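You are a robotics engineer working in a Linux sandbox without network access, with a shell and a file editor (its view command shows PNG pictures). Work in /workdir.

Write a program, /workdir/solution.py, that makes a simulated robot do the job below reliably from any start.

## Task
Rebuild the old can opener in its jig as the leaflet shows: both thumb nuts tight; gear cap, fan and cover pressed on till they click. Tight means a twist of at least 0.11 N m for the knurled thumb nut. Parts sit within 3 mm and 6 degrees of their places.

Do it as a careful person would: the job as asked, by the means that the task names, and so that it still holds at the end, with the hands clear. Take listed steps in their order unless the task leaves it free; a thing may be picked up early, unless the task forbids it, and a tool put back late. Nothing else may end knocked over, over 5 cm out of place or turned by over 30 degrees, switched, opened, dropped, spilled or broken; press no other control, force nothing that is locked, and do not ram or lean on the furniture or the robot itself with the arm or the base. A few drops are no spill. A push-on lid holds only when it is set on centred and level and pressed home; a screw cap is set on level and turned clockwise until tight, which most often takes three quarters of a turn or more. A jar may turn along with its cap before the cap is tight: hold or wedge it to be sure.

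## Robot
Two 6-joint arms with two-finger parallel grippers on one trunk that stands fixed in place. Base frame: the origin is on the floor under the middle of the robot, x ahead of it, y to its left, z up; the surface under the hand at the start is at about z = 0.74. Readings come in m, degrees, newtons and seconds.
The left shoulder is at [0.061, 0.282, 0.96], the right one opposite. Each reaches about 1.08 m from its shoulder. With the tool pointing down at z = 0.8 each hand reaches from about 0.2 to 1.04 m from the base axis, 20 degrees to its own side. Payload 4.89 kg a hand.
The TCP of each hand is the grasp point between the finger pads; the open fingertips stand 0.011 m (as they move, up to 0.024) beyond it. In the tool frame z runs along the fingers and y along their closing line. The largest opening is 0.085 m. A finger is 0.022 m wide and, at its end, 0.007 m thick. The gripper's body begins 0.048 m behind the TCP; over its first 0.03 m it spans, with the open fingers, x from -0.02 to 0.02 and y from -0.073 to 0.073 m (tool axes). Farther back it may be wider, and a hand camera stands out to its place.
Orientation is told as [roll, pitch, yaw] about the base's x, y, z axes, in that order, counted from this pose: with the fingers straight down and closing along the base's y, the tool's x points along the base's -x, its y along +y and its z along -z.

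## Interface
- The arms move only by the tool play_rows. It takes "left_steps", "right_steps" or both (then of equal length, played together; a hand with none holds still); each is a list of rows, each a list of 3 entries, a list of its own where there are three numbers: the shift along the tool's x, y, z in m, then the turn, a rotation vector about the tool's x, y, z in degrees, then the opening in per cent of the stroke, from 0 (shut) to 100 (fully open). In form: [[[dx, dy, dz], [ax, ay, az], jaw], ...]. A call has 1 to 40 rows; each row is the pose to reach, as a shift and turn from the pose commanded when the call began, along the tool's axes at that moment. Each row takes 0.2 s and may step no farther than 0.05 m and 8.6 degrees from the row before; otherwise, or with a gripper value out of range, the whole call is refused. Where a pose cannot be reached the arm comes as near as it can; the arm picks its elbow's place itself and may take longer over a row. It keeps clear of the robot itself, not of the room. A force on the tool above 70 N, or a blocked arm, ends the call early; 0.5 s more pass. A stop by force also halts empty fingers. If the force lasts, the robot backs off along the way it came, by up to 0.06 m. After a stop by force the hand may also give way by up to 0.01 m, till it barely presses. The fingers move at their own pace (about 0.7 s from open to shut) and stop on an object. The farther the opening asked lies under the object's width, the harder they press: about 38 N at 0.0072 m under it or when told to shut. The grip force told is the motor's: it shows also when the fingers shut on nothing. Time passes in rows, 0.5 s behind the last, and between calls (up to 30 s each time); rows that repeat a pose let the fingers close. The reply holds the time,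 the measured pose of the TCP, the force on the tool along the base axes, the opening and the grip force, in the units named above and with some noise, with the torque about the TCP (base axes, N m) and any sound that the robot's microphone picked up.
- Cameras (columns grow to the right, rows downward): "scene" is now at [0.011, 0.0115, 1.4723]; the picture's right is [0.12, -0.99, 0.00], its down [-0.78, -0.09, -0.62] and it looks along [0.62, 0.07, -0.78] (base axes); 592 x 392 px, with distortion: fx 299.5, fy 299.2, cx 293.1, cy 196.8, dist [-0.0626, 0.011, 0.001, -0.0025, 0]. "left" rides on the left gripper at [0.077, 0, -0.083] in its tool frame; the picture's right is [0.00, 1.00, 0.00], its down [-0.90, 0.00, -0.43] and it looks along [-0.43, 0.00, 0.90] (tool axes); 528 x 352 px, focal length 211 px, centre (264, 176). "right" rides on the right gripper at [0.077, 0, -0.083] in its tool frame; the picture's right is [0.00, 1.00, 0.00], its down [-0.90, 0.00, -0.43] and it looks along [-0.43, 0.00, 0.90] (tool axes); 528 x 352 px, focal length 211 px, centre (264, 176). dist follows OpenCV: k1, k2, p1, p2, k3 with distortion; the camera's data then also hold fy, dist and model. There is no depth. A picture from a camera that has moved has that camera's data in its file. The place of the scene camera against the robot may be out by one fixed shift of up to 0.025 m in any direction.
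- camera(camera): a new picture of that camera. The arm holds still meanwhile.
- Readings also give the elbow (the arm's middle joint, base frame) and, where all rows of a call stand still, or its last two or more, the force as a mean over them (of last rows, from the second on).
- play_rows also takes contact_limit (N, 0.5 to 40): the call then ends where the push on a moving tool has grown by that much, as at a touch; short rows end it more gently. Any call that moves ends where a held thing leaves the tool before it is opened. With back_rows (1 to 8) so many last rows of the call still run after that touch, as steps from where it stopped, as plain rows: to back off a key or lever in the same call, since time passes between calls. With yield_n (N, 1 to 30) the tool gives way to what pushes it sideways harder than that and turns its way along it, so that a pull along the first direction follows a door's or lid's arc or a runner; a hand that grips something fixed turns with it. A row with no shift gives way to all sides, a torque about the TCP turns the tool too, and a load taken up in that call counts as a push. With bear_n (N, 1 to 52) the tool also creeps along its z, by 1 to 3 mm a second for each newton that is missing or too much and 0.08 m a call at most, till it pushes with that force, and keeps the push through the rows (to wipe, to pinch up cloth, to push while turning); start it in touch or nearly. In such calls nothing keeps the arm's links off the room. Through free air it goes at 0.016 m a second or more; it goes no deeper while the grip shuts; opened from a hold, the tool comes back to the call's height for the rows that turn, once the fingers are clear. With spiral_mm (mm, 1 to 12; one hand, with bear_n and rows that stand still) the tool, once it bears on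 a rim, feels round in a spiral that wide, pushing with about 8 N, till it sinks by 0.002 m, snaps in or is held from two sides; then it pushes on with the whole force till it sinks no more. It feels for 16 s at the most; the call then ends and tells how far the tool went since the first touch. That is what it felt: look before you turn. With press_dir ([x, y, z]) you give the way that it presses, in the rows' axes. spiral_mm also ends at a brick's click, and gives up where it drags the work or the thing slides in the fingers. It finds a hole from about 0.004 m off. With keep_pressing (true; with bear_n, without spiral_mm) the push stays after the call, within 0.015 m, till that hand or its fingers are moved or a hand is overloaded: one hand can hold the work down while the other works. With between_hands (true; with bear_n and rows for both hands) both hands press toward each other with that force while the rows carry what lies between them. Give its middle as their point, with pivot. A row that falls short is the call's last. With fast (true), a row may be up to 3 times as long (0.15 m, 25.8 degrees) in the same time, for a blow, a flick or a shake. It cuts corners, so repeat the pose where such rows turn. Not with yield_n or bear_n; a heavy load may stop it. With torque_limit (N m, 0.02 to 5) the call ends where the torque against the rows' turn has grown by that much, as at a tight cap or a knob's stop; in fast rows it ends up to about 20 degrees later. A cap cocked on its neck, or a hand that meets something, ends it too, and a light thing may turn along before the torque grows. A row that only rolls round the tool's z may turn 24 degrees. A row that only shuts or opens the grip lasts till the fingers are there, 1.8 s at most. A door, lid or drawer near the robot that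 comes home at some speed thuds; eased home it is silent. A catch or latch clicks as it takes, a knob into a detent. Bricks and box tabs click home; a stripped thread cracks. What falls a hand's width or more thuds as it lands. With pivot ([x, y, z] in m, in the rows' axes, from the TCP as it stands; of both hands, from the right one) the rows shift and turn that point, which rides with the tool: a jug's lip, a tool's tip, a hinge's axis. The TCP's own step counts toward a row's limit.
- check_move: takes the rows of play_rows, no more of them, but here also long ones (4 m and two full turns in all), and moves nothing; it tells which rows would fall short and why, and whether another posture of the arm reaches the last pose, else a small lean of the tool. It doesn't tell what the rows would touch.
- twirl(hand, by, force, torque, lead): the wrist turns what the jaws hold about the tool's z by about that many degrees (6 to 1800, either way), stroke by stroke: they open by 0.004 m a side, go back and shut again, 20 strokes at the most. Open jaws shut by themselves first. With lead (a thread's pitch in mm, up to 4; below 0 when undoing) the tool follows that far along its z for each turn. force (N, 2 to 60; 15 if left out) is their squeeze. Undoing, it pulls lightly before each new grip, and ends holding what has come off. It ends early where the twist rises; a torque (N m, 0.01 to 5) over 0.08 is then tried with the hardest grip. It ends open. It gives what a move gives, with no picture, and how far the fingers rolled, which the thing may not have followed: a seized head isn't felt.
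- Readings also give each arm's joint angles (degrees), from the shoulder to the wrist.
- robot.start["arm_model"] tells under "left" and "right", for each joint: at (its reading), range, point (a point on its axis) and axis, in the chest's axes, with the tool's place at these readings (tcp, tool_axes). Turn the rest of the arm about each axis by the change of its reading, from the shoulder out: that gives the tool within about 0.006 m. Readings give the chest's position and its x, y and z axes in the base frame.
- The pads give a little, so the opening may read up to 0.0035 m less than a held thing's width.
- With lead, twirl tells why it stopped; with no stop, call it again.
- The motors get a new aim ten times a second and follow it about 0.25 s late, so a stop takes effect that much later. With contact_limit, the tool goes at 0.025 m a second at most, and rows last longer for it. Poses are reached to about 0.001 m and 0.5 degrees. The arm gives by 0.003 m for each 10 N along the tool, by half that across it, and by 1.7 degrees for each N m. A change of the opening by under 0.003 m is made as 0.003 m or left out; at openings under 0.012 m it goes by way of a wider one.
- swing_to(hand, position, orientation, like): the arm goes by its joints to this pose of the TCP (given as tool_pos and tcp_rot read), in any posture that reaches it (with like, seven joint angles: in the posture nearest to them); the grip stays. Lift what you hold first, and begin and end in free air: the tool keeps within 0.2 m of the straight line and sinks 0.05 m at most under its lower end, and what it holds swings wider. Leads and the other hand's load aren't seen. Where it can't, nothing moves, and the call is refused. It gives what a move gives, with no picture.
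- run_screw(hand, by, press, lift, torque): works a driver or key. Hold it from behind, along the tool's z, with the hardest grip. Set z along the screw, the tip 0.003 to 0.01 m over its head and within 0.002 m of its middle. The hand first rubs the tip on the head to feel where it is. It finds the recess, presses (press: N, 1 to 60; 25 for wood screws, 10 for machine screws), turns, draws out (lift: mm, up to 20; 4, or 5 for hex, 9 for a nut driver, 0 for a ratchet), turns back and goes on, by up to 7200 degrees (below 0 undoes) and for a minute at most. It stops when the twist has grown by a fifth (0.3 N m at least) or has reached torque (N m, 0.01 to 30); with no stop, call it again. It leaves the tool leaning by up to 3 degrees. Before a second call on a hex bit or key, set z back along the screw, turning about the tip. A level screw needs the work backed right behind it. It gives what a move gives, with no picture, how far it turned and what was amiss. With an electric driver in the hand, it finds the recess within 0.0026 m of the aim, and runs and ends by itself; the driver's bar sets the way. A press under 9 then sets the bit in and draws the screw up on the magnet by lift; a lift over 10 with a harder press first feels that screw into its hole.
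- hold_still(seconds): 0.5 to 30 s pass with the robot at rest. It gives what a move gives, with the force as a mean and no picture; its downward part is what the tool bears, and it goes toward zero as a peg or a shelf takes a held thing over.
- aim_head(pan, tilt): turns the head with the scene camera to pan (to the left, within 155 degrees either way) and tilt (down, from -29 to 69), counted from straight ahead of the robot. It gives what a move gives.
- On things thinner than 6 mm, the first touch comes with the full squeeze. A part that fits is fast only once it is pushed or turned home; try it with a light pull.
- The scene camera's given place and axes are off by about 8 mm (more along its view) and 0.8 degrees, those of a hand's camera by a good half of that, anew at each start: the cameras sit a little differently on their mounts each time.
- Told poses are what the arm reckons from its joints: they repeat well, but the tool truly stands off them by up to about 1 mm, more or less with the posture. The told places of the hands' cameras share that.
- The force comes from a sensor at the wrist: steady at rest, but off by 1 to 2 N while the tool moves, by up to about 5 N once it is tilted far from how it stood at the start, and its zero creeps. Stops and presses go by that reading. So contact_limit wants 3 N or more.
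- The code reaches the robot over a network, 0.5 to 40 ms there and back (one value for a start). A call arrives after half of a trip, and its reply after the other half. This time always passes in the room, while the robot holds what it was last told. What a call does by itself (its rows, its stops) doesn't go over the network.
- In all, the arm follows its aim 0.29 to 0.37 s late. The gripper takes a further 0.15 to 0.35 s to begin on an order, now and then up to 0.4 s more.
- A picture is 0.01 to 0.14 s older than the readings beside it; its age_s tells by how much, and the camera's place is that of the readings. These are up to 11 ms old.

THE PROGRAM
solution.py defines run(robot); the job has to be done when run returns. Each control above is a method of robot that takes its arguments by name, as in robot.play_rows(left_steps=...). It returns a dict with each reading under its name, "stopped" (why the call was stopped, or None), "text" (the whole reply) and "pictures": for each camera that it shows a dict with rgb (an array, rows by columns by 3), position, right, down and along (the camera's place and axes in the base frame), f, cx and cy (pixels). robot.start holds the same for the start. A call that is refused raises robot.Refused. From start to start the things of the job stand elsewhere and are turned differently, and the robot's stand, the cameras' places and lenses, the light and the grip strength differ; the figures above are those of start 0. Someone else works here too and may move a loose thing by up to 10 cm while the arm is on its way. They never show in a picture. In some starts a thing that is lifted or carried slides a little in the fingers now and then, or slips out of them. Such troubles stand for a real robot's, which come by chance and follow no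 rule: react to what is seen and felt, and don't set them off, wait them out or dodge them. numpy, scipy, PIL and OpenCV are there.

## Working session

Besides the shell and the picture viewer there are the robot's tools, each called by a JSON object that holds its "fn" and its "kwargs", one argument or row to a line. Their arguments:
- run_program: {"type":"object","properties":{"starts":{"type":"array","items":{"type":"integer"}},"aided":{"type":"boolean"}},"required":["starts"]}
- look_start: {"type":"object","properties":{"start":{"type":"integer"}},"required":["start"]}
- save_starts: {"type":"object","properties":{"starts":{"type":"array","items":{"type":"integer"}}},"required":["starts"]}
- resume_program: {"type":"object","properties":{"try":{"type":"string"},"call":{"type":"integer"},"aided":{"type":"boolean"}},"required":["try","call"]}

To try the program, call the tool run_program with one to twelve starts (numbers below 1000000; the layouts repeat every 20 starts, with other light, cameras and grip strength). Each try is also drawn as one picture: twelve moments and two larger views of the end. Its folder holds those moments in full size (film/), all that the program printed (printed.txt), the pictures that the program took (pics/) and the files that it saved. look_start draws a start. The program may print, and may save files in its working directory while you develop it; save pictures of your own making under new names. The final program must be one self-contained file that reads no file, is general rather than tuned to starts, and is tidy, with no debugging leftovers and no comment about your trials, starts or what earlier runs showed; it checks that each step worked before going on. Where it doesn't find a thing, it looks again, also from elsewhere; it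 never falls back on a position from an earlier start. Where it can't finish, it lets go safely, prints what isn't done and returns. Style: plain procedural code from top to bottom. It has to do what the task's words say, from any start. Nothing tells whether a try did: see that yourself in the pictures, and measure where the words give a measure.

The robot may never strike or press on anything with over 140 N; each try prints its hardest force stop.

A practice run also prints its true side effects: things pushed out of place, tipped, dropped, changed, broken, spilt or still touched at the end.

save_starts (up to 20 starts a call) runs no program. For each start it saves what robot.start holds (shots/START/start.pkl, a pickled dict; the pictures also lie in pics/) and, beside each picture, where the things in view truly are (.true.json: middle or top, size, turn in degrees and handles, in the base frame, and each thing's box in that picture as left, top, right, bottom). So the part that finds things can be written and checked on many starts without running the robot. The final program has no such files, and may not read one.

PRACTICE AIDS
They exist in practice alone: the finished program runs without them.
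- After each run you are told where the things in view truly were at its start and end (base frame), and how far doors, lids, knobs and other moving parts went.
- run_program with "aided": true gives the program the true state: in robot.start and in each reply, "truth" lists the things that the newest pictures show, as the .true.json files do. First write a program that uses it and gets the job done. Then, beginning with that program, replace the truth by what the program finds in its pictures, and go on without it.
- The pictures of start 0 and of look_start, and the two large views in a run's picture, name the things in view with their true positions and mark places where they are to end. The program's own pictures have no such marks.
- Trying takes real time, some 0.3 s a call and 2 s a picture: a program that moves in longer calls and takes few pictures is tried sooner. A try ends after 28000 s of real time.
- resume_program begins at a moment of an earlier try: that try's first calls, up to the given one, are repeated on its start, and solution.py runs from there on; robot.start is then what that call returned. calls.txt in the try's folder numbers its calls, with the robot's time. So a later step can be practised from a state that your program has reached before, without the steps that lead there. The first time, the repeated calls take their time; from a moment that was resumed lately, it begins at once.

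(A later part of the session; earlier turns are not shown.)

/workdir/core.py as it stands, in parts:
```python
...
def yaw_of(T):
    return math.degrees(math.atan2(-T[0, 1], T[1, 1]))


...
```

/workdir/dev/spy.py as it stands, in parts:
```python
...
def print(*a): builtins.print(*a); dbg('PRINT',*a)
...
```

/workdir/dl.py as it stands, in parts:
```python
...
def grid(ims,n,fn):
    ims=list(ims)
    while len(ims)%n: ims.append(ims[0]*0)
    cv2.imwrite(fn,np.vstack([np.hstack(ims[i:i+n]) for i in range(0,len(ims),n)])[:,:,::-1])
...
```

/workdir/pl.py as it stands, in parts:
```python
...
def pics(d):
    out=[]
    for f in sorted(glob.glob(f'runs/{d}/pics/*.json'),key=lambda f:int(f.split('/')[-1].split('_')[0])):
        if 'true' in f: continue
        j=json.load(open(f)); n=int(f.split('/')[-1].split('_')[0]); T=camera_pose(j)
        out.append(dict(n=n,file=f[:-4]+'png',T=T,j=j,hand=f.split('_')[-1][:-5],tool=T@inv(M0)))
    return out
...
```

View /workdir/runs/037_start34/film.png

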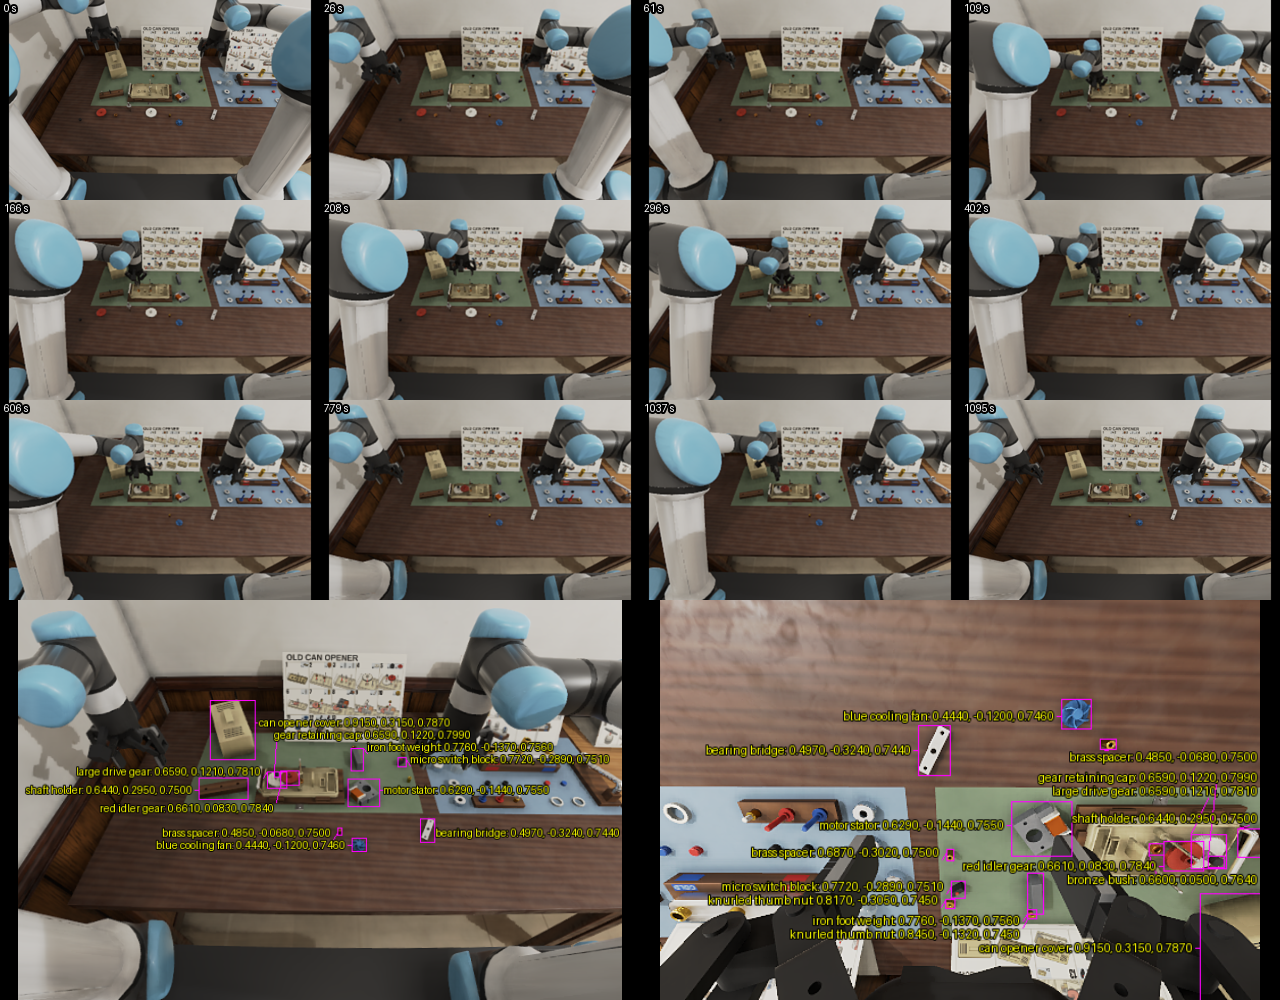

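```bash
cd /workdir && cat src/40_arm.py
```

```text
# ---------------------------------------------------------------- moving

def note(hand, reply):
    """Keeps the readings of a reply."""
    name = hand["name"]
    T = np.eye(4)
    T[:3, :3] = Rotation.from_euler("xyz", reply[name + "_tcp_rot"], degrees=True).as_matrix()
    T[:3, 3] = np.array(reply[name + "_tool_pos"]) * 1000
    hand.update(pose=T @ DOWN, width=reply[name + "_width"] * 1000, twist=reply[name + "_moment"][2],
                stopped=reply["stopped"] or "")
    # A catch snaps as it takes and pops as it comes undone.
    for sound in re.findall("snap|pop", str(reply.get("heard"))):
        hand["clicked"] = sound == "snap"


def new_hand(robot, name):
    start = robot.start
    shoulder = (np.array(start["chest position"]) + start["arm_model"][name]["point"][0]) * 1000
    hand = dict(robot=robot, name=name, side=1 if name == "left" else -1, shoulder=shoulder, jaw=STROKE, load=None,
                clicked=False, mat=None, first_views=None)
    note(hand, start)
    hand["mount"] = inv(hand["pose"]) @ camera_pose(start["pictures"][name])
    return hand


def has_lost(hand):
    return hand["load"] and ("left the tool" in hand["stopped"] or hand["width"] < hand["load"]["width"] - 5)


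def play(hand, rows, jaws=None, **options):
    """Plays poses that are given in the tool's present frame."""
    jaws = jaws or [hand["jaw"]] * len(rows)
    steps = [[(T[:3, 3] / 1000).tolist(), turn_of(T).tolist(), jaw / STROKE * 100] for T, jaw in zip(rows, jaws)]
    try:
        note(hand, hand["robot"].play_rows(**{hand["name"] + "_steps": steps}, **options))
    except hand["robot"].Refused as refusal:
        raise Trouble(f"a move was refused: {refusal}") from refusal
    hand["jaw"] = jaws[-1]
    if has_lost(hand):
        raise Trouble(f"the {hand['load']['kind']} slipped out of the fingers")


def line(A, B, pace, turn_pace=8.0):
    """Even steps from pose A to pose B."""
    turn = turn_of(inv(A) @ B)
    n = max(1, math.ceil(apart(A, B) / pace), math.ceil(np.linalg.norm(turn) / turn_pace))
    rows = [A @ shifted([0, 0, 0], turn * k / n) for k in range(1, n + 1)]
    for k, T in enumerate(rows, 1):
        T[:3, 3] += (B[:3, 3] - A[:3, 3]) * k / n
    return rows


def go(hand, *targets, pace=45.0, **options):
    """Goes straight through the target poses and rests at the last."""
    rows = [hand["pose"]]
    for target in targets:
        rows += line(rows[-1], target, pace)
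    start, rows = rows[0], rows[1:] + rows[-1:] * 2
    for k in range(0, len(rows), 40):
        play(hand, [inv(start) @ T for T in rows[k:k + 40]], **options)
        if hand["stopped"] and "contact_limit" in options:
            return
        if hand["stopped"]:
            raise Trouble(f"the {hand['name']} arm was {hand['stopped']}")
        start = rows[min(k + 39, len(rows) - 1)]


def settle(hand, target):
    """Takes out what is left between the tool and the target; the arm only moves by whole millimetres."""
    for _ in range(3):
        miss = target[:3, 3] - hand["pose"][:3, 3]
        if abs(miss[:2]).max() < 0.55 and abs(turn_of(inv(hand["pose"]) @ target)).max() < 0.35:
            return
        go(hand, shifted(np.round(miss) - miss) @ target)


def sink(hand, depth):
    """Lowers the tool by up to depth, slowly at both ends, till it touches something."""
    depths = [0.0]
    while depths[-1] < depth and len(depths) < 40:
        depths.append(min(depth, depths[-1] + (4.0 if 7 < depths[-1] < depth - 11 else 1.2)))
    play(hand, [shifted(-hand["pose"][2, :3] * d) for d in depths[1:] + depths[-1:]], contact_limit=4)


def set_jaw(hand, width):
    hand["jaw"] = float(np.clip(width, 0, STROKE))
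    play(hand, [np.eye(4)] * 2)


def hand_points(hand):
    """Points on the gripper and on what it holds, in the tool frame."""
    points, load = gripper_points(min(hand["jaw"], hand["width"])), hand["load"]
    return np.vstack([points, apply(load["held"], hull(load["model"]))]) if load else points


def aloft(bench, hand, T):
    """The pose over T at which the hand passes above all things, drawn toward the jig as far as the arm needs."""
    # A tall part that has fallen may lie on top of the work.
    headroom = 60 * any("fallen" in thing and thing["kind"] in ("cover", "stator") for thing in bench["things"])
    T = raised(T, max(0.0, TABLE + CLEARANCE + headroom - apply(T, hand_points(hand))[:, 2].min()))
    inward = np.append(bench["housing"][:2, 3] - T[:2, 3], 0)
    poses = [shifted(inward * k) @ T for k in np.linspace(0, 1, 50)]
    return poses[np.argmax(arm_fits(hand, poses, [dict(T=bench["housing"], model=WALLS)]))]


def rise(bench, hand):
    """The way straight up from where the hand is, slow at first."""
    top = aloft(bench, hand, hand["pose"])
    return [raised(hand["pose"], by) for by in (3, 8, 15, 25, 40) if hand["pose"][2, 3] + by < top[2, 3]] + [top, top]


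def travel(bench, hand, target):
    """Goes up, across and down to the target. It turns on the way across, away from the leaflet."""
    way, top = rise(bench, hand), aloft(bench, hand, target)
    A, B = (shifted([min(0.0, bench["housing"][0, 3] + 130 - T[0, 3]), 0, 0]) @ T for T in (way[-1], top))
    middle = tool(*(A[:3, 3] + B[:3, 3]) / 2, (yaw_of(A) + yaw_of(B)) / 2, (lean_of(A) + lean_of(B)) / 2)
    go(hand, *way, A, aloft(bench, hand, middle), B, top, *[target] * int(target[2, 3] < top[2, 3]))


def park(bench, hand):
    target = tool(480, bench["housing"][1, 3] + 330 * hand["side"], TABLE + 280)
    if apart(hand["pose"], target) > 20:
        travel(bench, hand, target)


def take_turn(bench, hand):
    """Gets the other hand out of the way."""
    for other in bench["hands"]:
        if other is not hand:
            park(bench, other)
```

```bash
cd /workdir && sed -n '172,196p' runs/037_start34/calls.txt | cut -c1-200; ls runs/037_start34/pics | grep png | sort -n | awk -F_ '$1>=170 && $1<=200' | tr '\n' ' '; cat > t57.py <<'EOF'
from pl import *
P={p['n']:p for p in pics('037_start34') if p['hand']!='scene'}
ns=[n for n in P if 172<=n<=196][:8]
for n in ns: print(n,P[n]['tool'][:3,3].round(),round(yaw_of(P[n]['tool'])))
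grid([cv2.imread(P[n]['file'])[:,:,::-1].copy() for n in ns],3,'v/a.png')
EOF
python3 t57.py
```

```text
172 320.1 s play_rows
173 320.1 s camera
174 324.0 s play_rows
175 324.0 s camera
176 327.9 s play_rows
177 327.9 s camera
178 340.2 s play_rows
179 340.2 s camera
180 344.1 s play_rows
181 344.2 s camera
182 348.1 s play_rows
183 348.1 s camera
184 382.0 s play_rows
185 382.0 s camera
186 383.7 s play_rows
187 383.7 s camera
188 385.8 s play_rows
189 385.9 s camera
190 387.5 s play_rows
191 387.6 s camera
192 389.3 s play_rows
193 389.3 s camera
194 391.6 s play_rows
195 391.6 s camera
196 393.5 s play_rows
178_left.png 181_left.png 183_left.png 187_left.png 194_left.png 196_left.png 198_left.png 178 [681. 122. 904.] 0
181 [500. 325. 888.] 0
183 [500. 324. 808.] 0
187 [660.  83. 870.] 0
194 [681.  83. 889.] 0
196 [518. 160. 888.] 0
```

```bash
cd /workdir && ls runs/037_start34/pics | grep png | sort -n | tr '\n' ' '; echo; sed -n '160,176p' runs/037_start34/calls.txt | tr '\n' ';'; python3 - <<'EOF'
from pl import *
P=[p for p in pics('037_start34') if p['hand']!='scene']
for p in P:
    if 185<=p['n']<=225: print(p['n'],p['tool'][:3,3].round(),round(yaw_of(p['tool'])),p['j'].get('clock'),p['j'].get('time'))
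EOF
```

```text
000_left.png 000_right.png 000_scene.png 004_right.png 006_right.png 008_right.png 011_right.png 013_right.png 016_right.png 018_right.png 020_right.png 023_right.png 025_right.png 027_right.png 030_right.png 032_right.png 036_left.png 039_left.png 041_left.png 044_left.png 046_left.png 049_left.png 051_left.png 053_left.png 056_left.png 058_left.png 060_left.png 063_left.png 065_left.png 068_left.png 070_left.png 075_left.png 083_left.png 087_right.png 089_right.png 094_right.png 101_right.png 105_left.png 107_left.png 112_left.png 120_left.png 122_left.png 124_left.png 129_left.png 139_left.png 142_right.png 144_right.png 149_right.png 157_right.png 161_left.png 163_left.png 165_left.png 169_left.png 178_left.png 181_left.png 183_left.png 187_left.png 194_left.png 196_left.png 198_left.png 204_left.png 206_left.png 208_left.png 211_left.png 213_left.png 215_left.png 218_left.png 220_left.png 222_left.png 224_left.png 226_left.png 228_left.png 230_left.png 232_left.png 234_left.png 237_left.png 239_left.png 241_left.png 244_left.png 246_left.png 248_left.png 251_left.png 253_left.png 255_left.png 258_left.png 260_left.png 262_left.png 266_right.png 268_right.png 270_right.png 272_right.png 274_right.png 276_right.png 278_right.png 280_right.png 282_right.png 285_left.png 288_left.png 290_left.png 292_left.png 295_left.png 297_left.png 300_left.png 302_left.png 304_left.png 307_left.png 309_left.png 311_left.png 314_left.png 316_left.png 318_left.png 320_left.png 322_left.png 324_left.png 326_left.png 328_left.png 330_left.png 332_left.png 334_left.png 336_left.png 340_right.png 342_right.png 344_right.png 348_left.png 350_left.png 352_left.png 356_right.png 358_right.png 360_right.png 362_right.png 364_right.png 366_right.png 368_right.png 370_right.png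 372_right.png 374_right.png 376_right.png 378_right.png 381_right.png 383_right.png 385_right.png 388_left.png 391_left.png 393_left.png 395_left.png 397_left.png 399_left.png 402_left.png 404_left.png 406_left.png 410_right.png 412_right.png 414_right.png 
160 296.3 s play_rows;161 297.6 s play_rows;162 300.1 s play_rows;163 301.6 s play_rows;164 301.6 s camera;165 305.9 s play_rows;166 306.0 s camera;167 307.3 s play_rows;168 307.3 s camera;169 310.6 s play_rows;170 312.1 s play_rows;171 315.2 s play_rows;172 320.1 s play_rows;173 320.1 s camera;174 324.0 s play_rows;175 324.0 s camera;176 327.9 s play_rows;187 [660.  83. 870.] 0 None None
194 [681.  83. 889.] 0 None None
196 [518. 160. 888.] 0 None None
198 [519. 162. 866.] 0 None None
204 [524. 152. 889.] -65 None None
206 [529. 161. 876.] 0 None None
208 [523. 170. 875.] 65 None None
211 [630.  67. 876.] -65 None None
213 [636.  77. 876.] 0 None None
215 [630.  85. 875.] 65 None None
218 [783. 152. 939.] 0 None None
220 [784. 151. 939.] 0 None None
222 [783. 341. 939.] 0 None None
224 [783. 361. 940.] 0 None None
```

```bash
cd /workdir && cat > t57.py <<'EOF'
from pl import *
P={p['n']:p for p in pics('037_start34') if p['hand']!='scene'}
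grid([cv2.imread(P[n]['file'])[:,:,::-1].copy() for n in (198,204,206,208,211,213)],3,'v/a.png')
EOF
python3 t57.py
```

```text
(no output)
```

View /workdir/v/a.png

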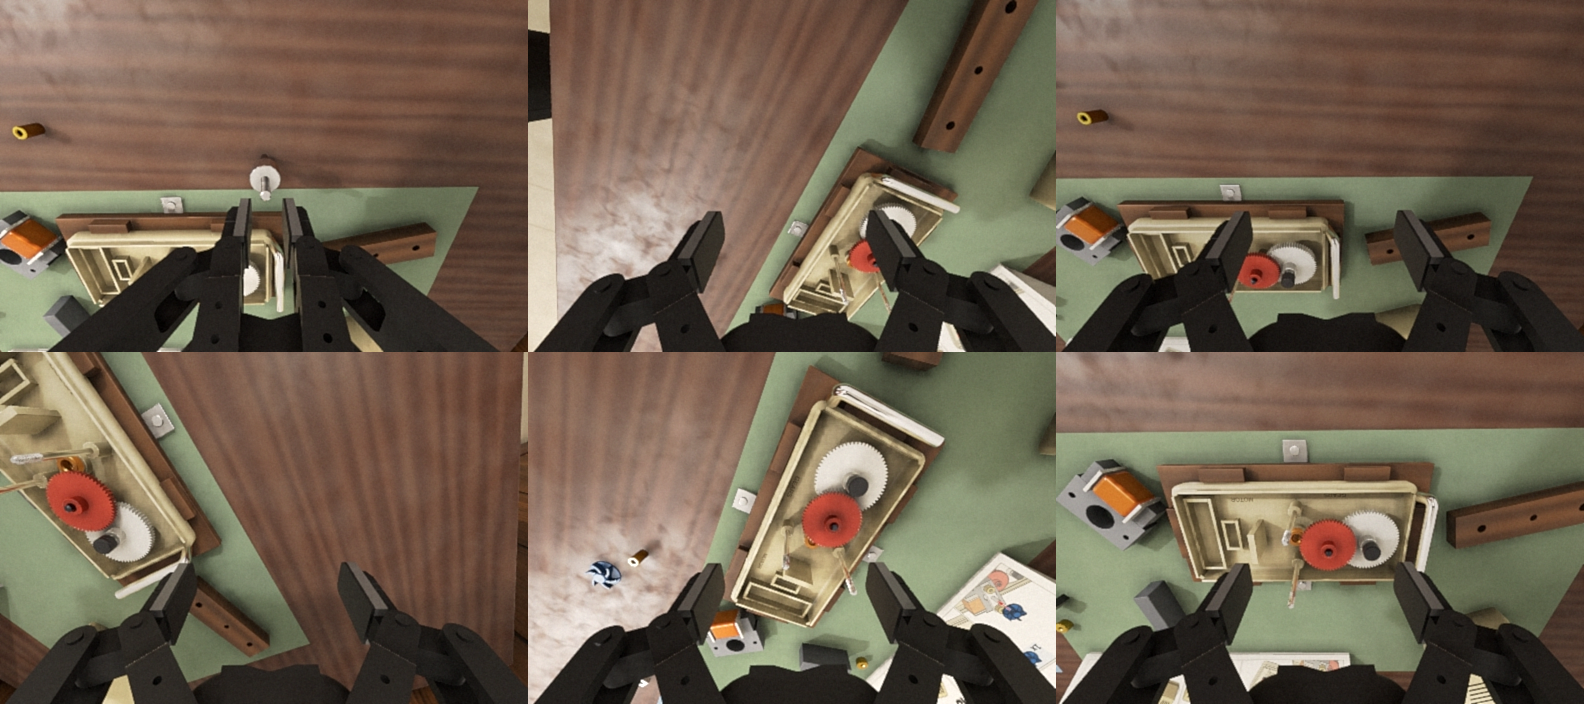

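```bash
cd /workdir; cat precover.py; python3 precover.py 037_start30 037_start31 037_start32
```

```text
import sys,json,glob,cv2,numpy as np,re
# the last hand-camera pictures that look down on the work before the cover goes on
out=[]
for d in sys.argv[1:]:
    fs=sorted(glob.glob(f'runs/{d}/pics/*_*.png'),key=lambda f:int(f.split('/')[-1].split('_')[0]))
    fs=[f for f in fs if 'scene' not in f][-14:]
    best=None
    for f in fs:
        im=cv2.imread(f).astype(float); b,g,r=im[...,0],im[...,1],im[...,2]
        blue=((b>r*1.6)&(b>g*1.15)&(b>60))[60:260,150:380].sum(); red=((r>g*2)&(r>b*2)&(r>70)).sum()
        if blue>150 and red>60: best=f
    im=cv2.imread(best or fs[-5]); im=cv2.resize(im[20:290,64:464],None,fx=1.6,fy=1.6,interpolation=cv2.INTER_CUBIC); cv2.putText(im,d+' '+(best or 'none').split('/')[-1],(5,20),0,0.6,(0,255,255),2); out.append(im)
while len(out)%2: out.append(0*out[0])
cv2.imwrite('v/a.png',np.vstack([np.hstack(out[i:i+2]) for i in range(0,len(out),2)]))
```

View /workdir/v/a.png

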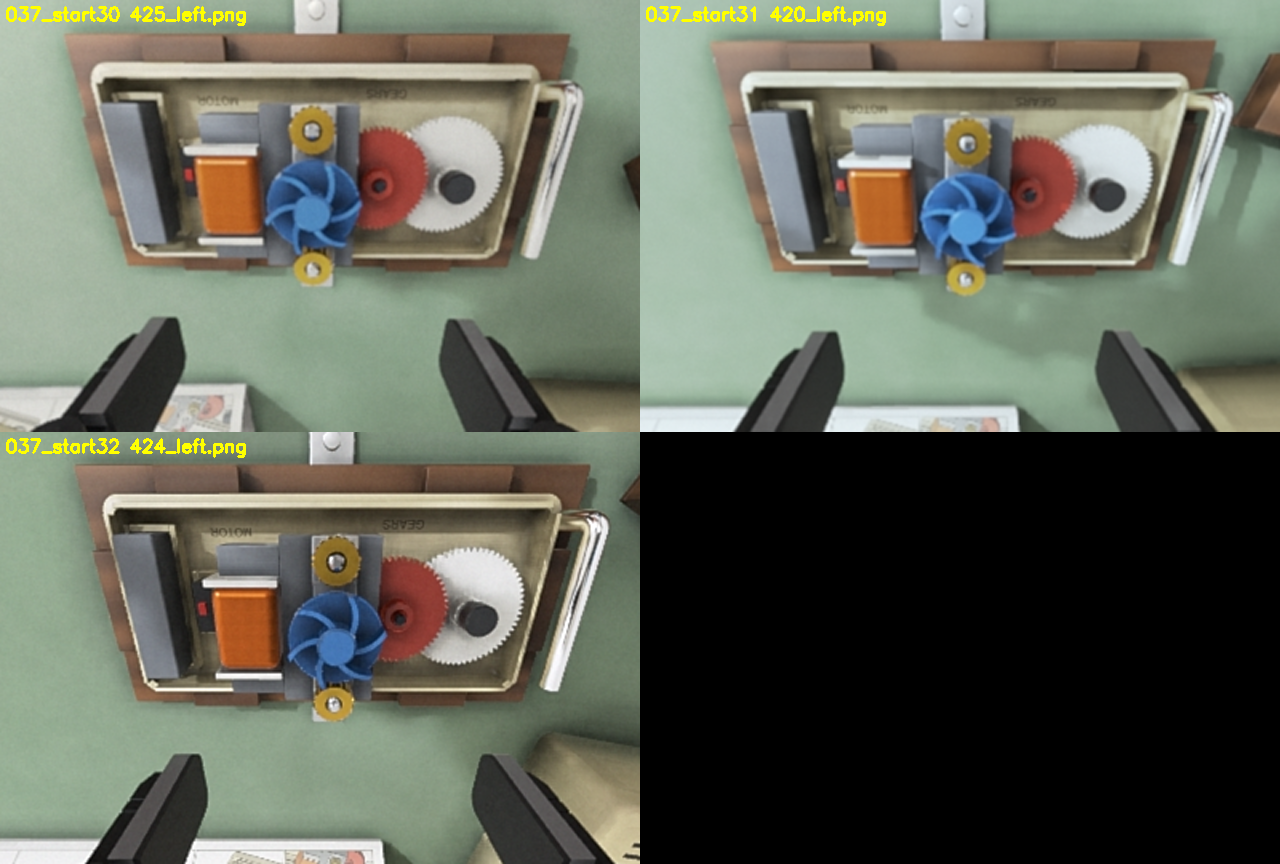

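{"fn": "run_program", "kwargs": {
  "starts": [35,36,37,39]
}}

```text
start 35: the program ran to its end; ended at 921 s after 412 calls; force stops 0; side effects: none; picture: runs/038_start35/film.png
truly, at the start (base frame, m): bronze bush middle [0.468, 0.245, 0.747], turned 148.0 degrees; bronze bush middle [0.469, 0.293, 0.747], turned 10.0 degrees; thick drive shaft middle [0.655, 0.288, 0.766], turned -95.0 degrees; thin idler pin middle [0.651, 0.24, 0.767], turned -95.0 degrees; large drive gear middle [0.828, 0.038, 0.749], turned -86.0 degrees; red idler gear middle [0.751, 0.217, 0.753], turned 160.0 degrees; motor rotor middle [0.484, 0.047, 0.782], turned 56.0 degrees; brass spacer middle [0.766, 0.056, 0.75], turned 142.0 degrees; brass spacer middle [0.561, -0.122, 0.75], turned 176.0 degrees; motor stator middle [0.439, -0.071, 0.755], turned 54.0 degrees; bearing bridge middle [0.703, -0.208, 0.744], turned -16.0 degrees; micro switch block middle [0.601, -0.223, 0.751], turned -175.0 degrees; iron foot weight middle [0.811, -0.06, 0.756], turned -100.0 degrees; gear retaining cap middle [0.796, 0.31, 0.745], turned 92.0 degrees; knurled thumb nut middle [0.793, -0.406, 0.745], turned 79.0 degrees; knurled thumb nut middle [0.82, -0.261, 0.745], turned -70.0 degrees
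truly, at the end (base frame, m): can opener cover middle [0.661, 0.0, 0.818], turned -90.0 degrees; shaft holder middle [0.651, 0.236, 0.75], turned -95.0 degrees; knurled bonnet nut middle [0.6, -0.495, 0.748], turned -90.0 degrees; blue cartridge middle [0.6, -0.565, 0.774], turned -90.0 degrees; knurled bonnet nut middle [0.67, -0.495, 0.748], turned -90.0 degrees; domed spout nut middle [0.75, -0.46, 0.753], turned -90.0 degrees; red cartridge middle [0.6, -0.62, 0.774], turned -90.0 degrees; cartridge holder middle [0.6, -0.62, 0.746], turned -90.0 degrees; acrylic knob middle [0.745, -0.53, 0.756], turned -90.0 degrees; rubber valve seat middle [0.68, -0.615, 0.746], turned -90.0 degrees
The bush is in its place.
The bush is in its place.
The shaft is in its place.
The pin is in its place.
The gear is in its place.
The cap has clicked home.
The idler is in its place.
The rotor is in its place.
The spacer is in its place.
The spacer is in its place.
The stator is in its place.
Trying again, as the bridge is not where it was.
The bridge is in its place.
The nut has taken a twist of 0.18 N m.
The nut is in its place.
The nut has taken a twist of 0.17 N m.
The nut is in its place.
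The fan has clicked home.
The switch is in its place.
The weight is in its place.
The cover has clicked home.
The can opener is rebuilt.

start 36: the program ran to its end; ended at 1003 s after 449 calls; force stops 0; side effects: none; picture: runs/038_start36/film.png
truly, at the start (base frame, m): bronze bush middle [0.533, 0.236, 0.747], turned -68.0 degrees; bronze bush middle [0.47, 0.395, 0.747], turned 168.0 degrees; thick drive shaft middle [0.633, 0.353, 0.766], turned -89.0 degrees; thin idler pin middle [0.634, 0.305, 0.767], turned -89.0 degrees; large drive gear middle [0.356, 0.15, 0.749], turned -99.0 degrees; red idler gear middle [0.544, 0.331, 0.753], turned -33.0 degrees; motor rotor middle [0.769, 0.014, 0.782], turned 122.0 degrees; brass spacer middle [0.615, -0.15, 0.75], turned 130.0 degrees; brass spacer middle [0.589, -0.247, 0.75], turned 148.0 degrees; motor stator middle [0.418, -0.173, 0.755], turned -171.0 degrees; bearing bridge middle [0.513, -0.266, 0.744], turned -101.0 degrees; micro switch block middle [0.655, -0.26, 0.751], turned -61.0 degrees; iron foot weight middle [0.543, -0.151, 0.756], turned -174.0 degrees; gear retaining cap middle [0.437, 0.068, 0.745], turned 80.0 degrees; knurled thumb nut middle [0.738, -0.137, 0.745], turned -75.0 degrees; knurled thumb nut middle [0.481, 0.044, 0.745], turned -1.0 degrees
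truly, at the end (base frame, m): can opener cover middle [0.611, 0.051, 0.818], turned -90.0 degrees; shaft holder middle [0.635, 0.301, 0.75], turned -89.0 degrees; knurled bonnet nut middle [0.55, -0.445, 0.748], turned -90.0 degrees; knurled bonnet nut middle [0.62, -0.445, 0.748], turned -90.0 degrees; blue cartridge middle [0.55, -0.515, 0.774], turned -90.0 degrees; domed spout nut middle [0.7, -0.41, 0.753], turned -90.0 degrees; red cartridge middle [0.55, -0.57, 0.774], turned -90.0 degrees; acrylic knob middle [0.695, -0.48, 0.756], turned -90.0 degrees; cartridge holder middle [0.55, -0.57, 0.746], turned -90.0 degrees; rubber valve seat middle [0.63, -0.565, 0.746], turned -90.0 degrees; can opener shell middle [0.611, 0.058, 0.794], turned -90.0 degrees; spray diverter middle [0.55, -0.625, 0.761], turned -90.0 degrees; acrylic knob middle [0.777, -0.48, 0.756], turned -90.0 degrees
The bush is in its place.
The bush is in its place.
The shaft is in its place.
The pin is in its place.
The gear is in its place.
The cap has clicked home.
The idler is in its place.
The rotor is in its place.
The spacer is in its place.
The spacer is in its place.
The stator is in its place.
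The bridge is in its place.
The nut has taken a twist of 0.18 N m.
The nut is in its place.
The nut has taken a twist of 0.17 N m.
The nut is in its place.
The fan has clicked home.
Trying again, as the switch slipped out of the fingers.
The switch is in its place.
The weight is in its place.
The cover has clicked home.
The can opener is rebuilt.

start 37: the program ran to its end; ended at 916 s after 423 calls; force stops 0; side effects: none; picture: runs/038_start37/film.png
truly, at the start (base frame, m): bronze bush middle [0.564, 0.369, 0.747], turned -56.0 degrees; bronze bush middle [0.499, 0.048, 0.747], turned -119.0 degrees; thick drive shaft middle [0.608, 0.299, 0.766], turned -84.0 degrees; thin idler pin middle [0.614, 0.252, 0.767], turned -84.0 degrees; large drive gear middle [0.452, 0.215, 0.749], turned -94.0 degrees; red idler gear middle [0.635, 0.399, 0.753], turned -49.0 degrees; motor rotor middle [0.446, 0.148, 0.782], turned -164.0 degrees; brass spacer middle [0.61, -0.38, 0.75], turned -128.0 degrees; brass spacer middle [0.793, -0.143, 0.75], turned 113.0 degrees; motor stator middle [0.584, -0.264, 0.755], turned 135.0 degrees; bearing bridge middle [0.398, -0.009, 0.744], turned 162.0 degrees; micro switch block middle [0.766, -0.319, 0.751], turned 30.0 degrees; iron foot weight middle [0.78, 0.125, 0.756], turned 52.0 degrees; gear retaining cap middle [0.476, -0.097, 0.745], turned -170.0 degrees; knurled thumb nut middle [0.506, -0.144, 0.745], turned -121.0 degrees; knurled thumb nut middle [0.787, -0.081, 0.745], turned -23.0 degrees
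truly, at the end (base frame, m): can opener cover middle [0.609, 0.0, 0.818], turned 90.0 degrees; shaft holder middle [0.614, 0.248, 0.75], turned -84.0 degrees; knurled bonnet nut middle [0.55, -0.495, 0.748], turned -90.0 degrees; knurled bonnet nut middle [0.62, -0.495, 0.748], turned -90.0 degrees; blue cartridge middle [0.55, -0.565, 0.774], turned -90.0 degrees; domed spout nut middle [0.7, -0.46, 0.753], turned -90.0 degrees; red cartridge middle [0.55, -0.62, 0.774], turned -90.0 degrees; acrylic knob middle [0.695, -0.53, 0.756], turned -90.0 degrees; cartridge holder middle [0.55, -0.62, 0.746], turned -90.0 degrees; rubber valve seat middle [0.63, -0.615, 0.746], turned -90.0 degrees; can opener shell middle [0.609, 0.008, 0.794], turned -90.0 degrees; spray diverter middle [0.55, -0.675, 0.761], turned -90.0 degrees; acrylic knob middle [0.777, -0.53, 0.756], turned -90.0 degrees
The bush is in its place.
The bush is in its place.
The shaft is in its place.
The pin is in its place.
The gear is in its place.
The cap has clicked home.
Trying again, as the idler slipped out of the fingers.
The idler is in its place.
The rotor is in its place.
The spacer is in its place.
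The spacer is in its place.
The stator is in its place.
The bridge is in its place.
The nut has taken a twist of 0.17 N m.
The nut is in its place.
The nut has taken a twist of 0.18 N m.
The nut is in its place.
The fan has clicked home.
The switch is in its place.
The weight is in its place.
The cover has clicked home.
The can opener is rebuilt.

start 39: the program ran to its end; ended at 1304 s after 585 calls; force stops 0; side effects: none; picture: runs/038_start39/film.png
truly, at the start (base frame, m): bronze bush middle [0.808, 0.241, 0.747], turned 113.0 degrees; bronze bush middle [0.539, 0.028, 0.747], turned 102.0 degrees; thick drive shaft middle [0.696, 0.303, 0.766], turned -76.0 degrees; thin idler pin middle [0.707, 0.256, 0.767], turned -76.0 degrees; large drive gear middle [0.718, 0.439, 0.749], turned 170.0 degrees; red idler gear middle [0.521, 0.109, 0.753], turned 46.0 degrees; motor rotor middle [0.747, 0.074, 0.782], turned -55.0 degrees; brass spacer middle [0.755, -0.24, 0.75], turned -70.0 degrees; brass spacer middle [0.854, 0.031, 0.75], turned 110.0 degrees; motor stator middle [0.509, -0.124, 0.755], turned -1.0 degrees; bearing bridge middle [0.738, -0.29, 0.744], turned 63.0 degrees; micro switch block middle [0.696, -0.222, 0.751], turned -173.0 degrees; iron foot weight middle [0.841, -0.14, 0.756], turned -17.0 degrees; gear retaining cap middle [0.478, 0.217, 0.745], turned -179.0 degrees; knurled thumb nut middle [0.614, -0.224, 0.745], turned 68.0 degrees; knurled thumb nut middle [0.542, -0.196, 0.745], turned -56.0 degrees
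truly, at the end (base frame, m): can opener cover middle [0.659, 0.0, 0.818], turned -90.0 degrees; knurled bonnet nut middle [0.6, -0.495, 0.748], turned -90.0 degrees; shaft holder middle [0.708, 0.252, 0.75], turned -76.0 degrees; blue cartridge middle [0.6, -0.565, 0.774], turned -90.0 degrees; knurled bonnet nut middle [0.67, -0.495, 0.748], turned -90.0 degrees; domed spout nut middle [0.75, -0.46, 0.753], turned -90.0 degrees; red cartridge middle [0.6, -0.62, 0.774], turned -90.0 degrees; cartridge holder middle [0.6, -0.62, 0.746], turned -90.0 degrees; acrylic knob middle [0.745, -0.53, 0.756], turned -90.0 degrees; rubber valve seat middle [0.68, -0.615, 0.746], turned -90.0 degrees; spray diverter middle [0.6, -0.675, 0.761], turned -90.0 degrees
The bush is in its place.
The bush is in its place.
The shaft is in its place.
The pin is in its place.
The gear is in its place.
Trying again, as the cap slipped out of the fingers.
The cap has clicked home.
The idler is in its place.
The rotor is in its place.
The spacer is in its place.
The spacer is in its place.
The stator is in its place.
The bridge is in its place.
The nut has taken a twist of 0.17 N m.
The nut is in its place.
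The nut has taken a twist of 0.21 N m.
The nut is in its place.
The fan has clicked home.
Trying again, as the switch slipped out of the fingers.
The switch is in its place.
The weight is in its place.
The cover has clicked home.
The can opener is rebuilt.
```

```bash
cd /workdir; python3 precover.py 038_start35 038_start36 038_start37 038_start39
```

```text
(no output)
```

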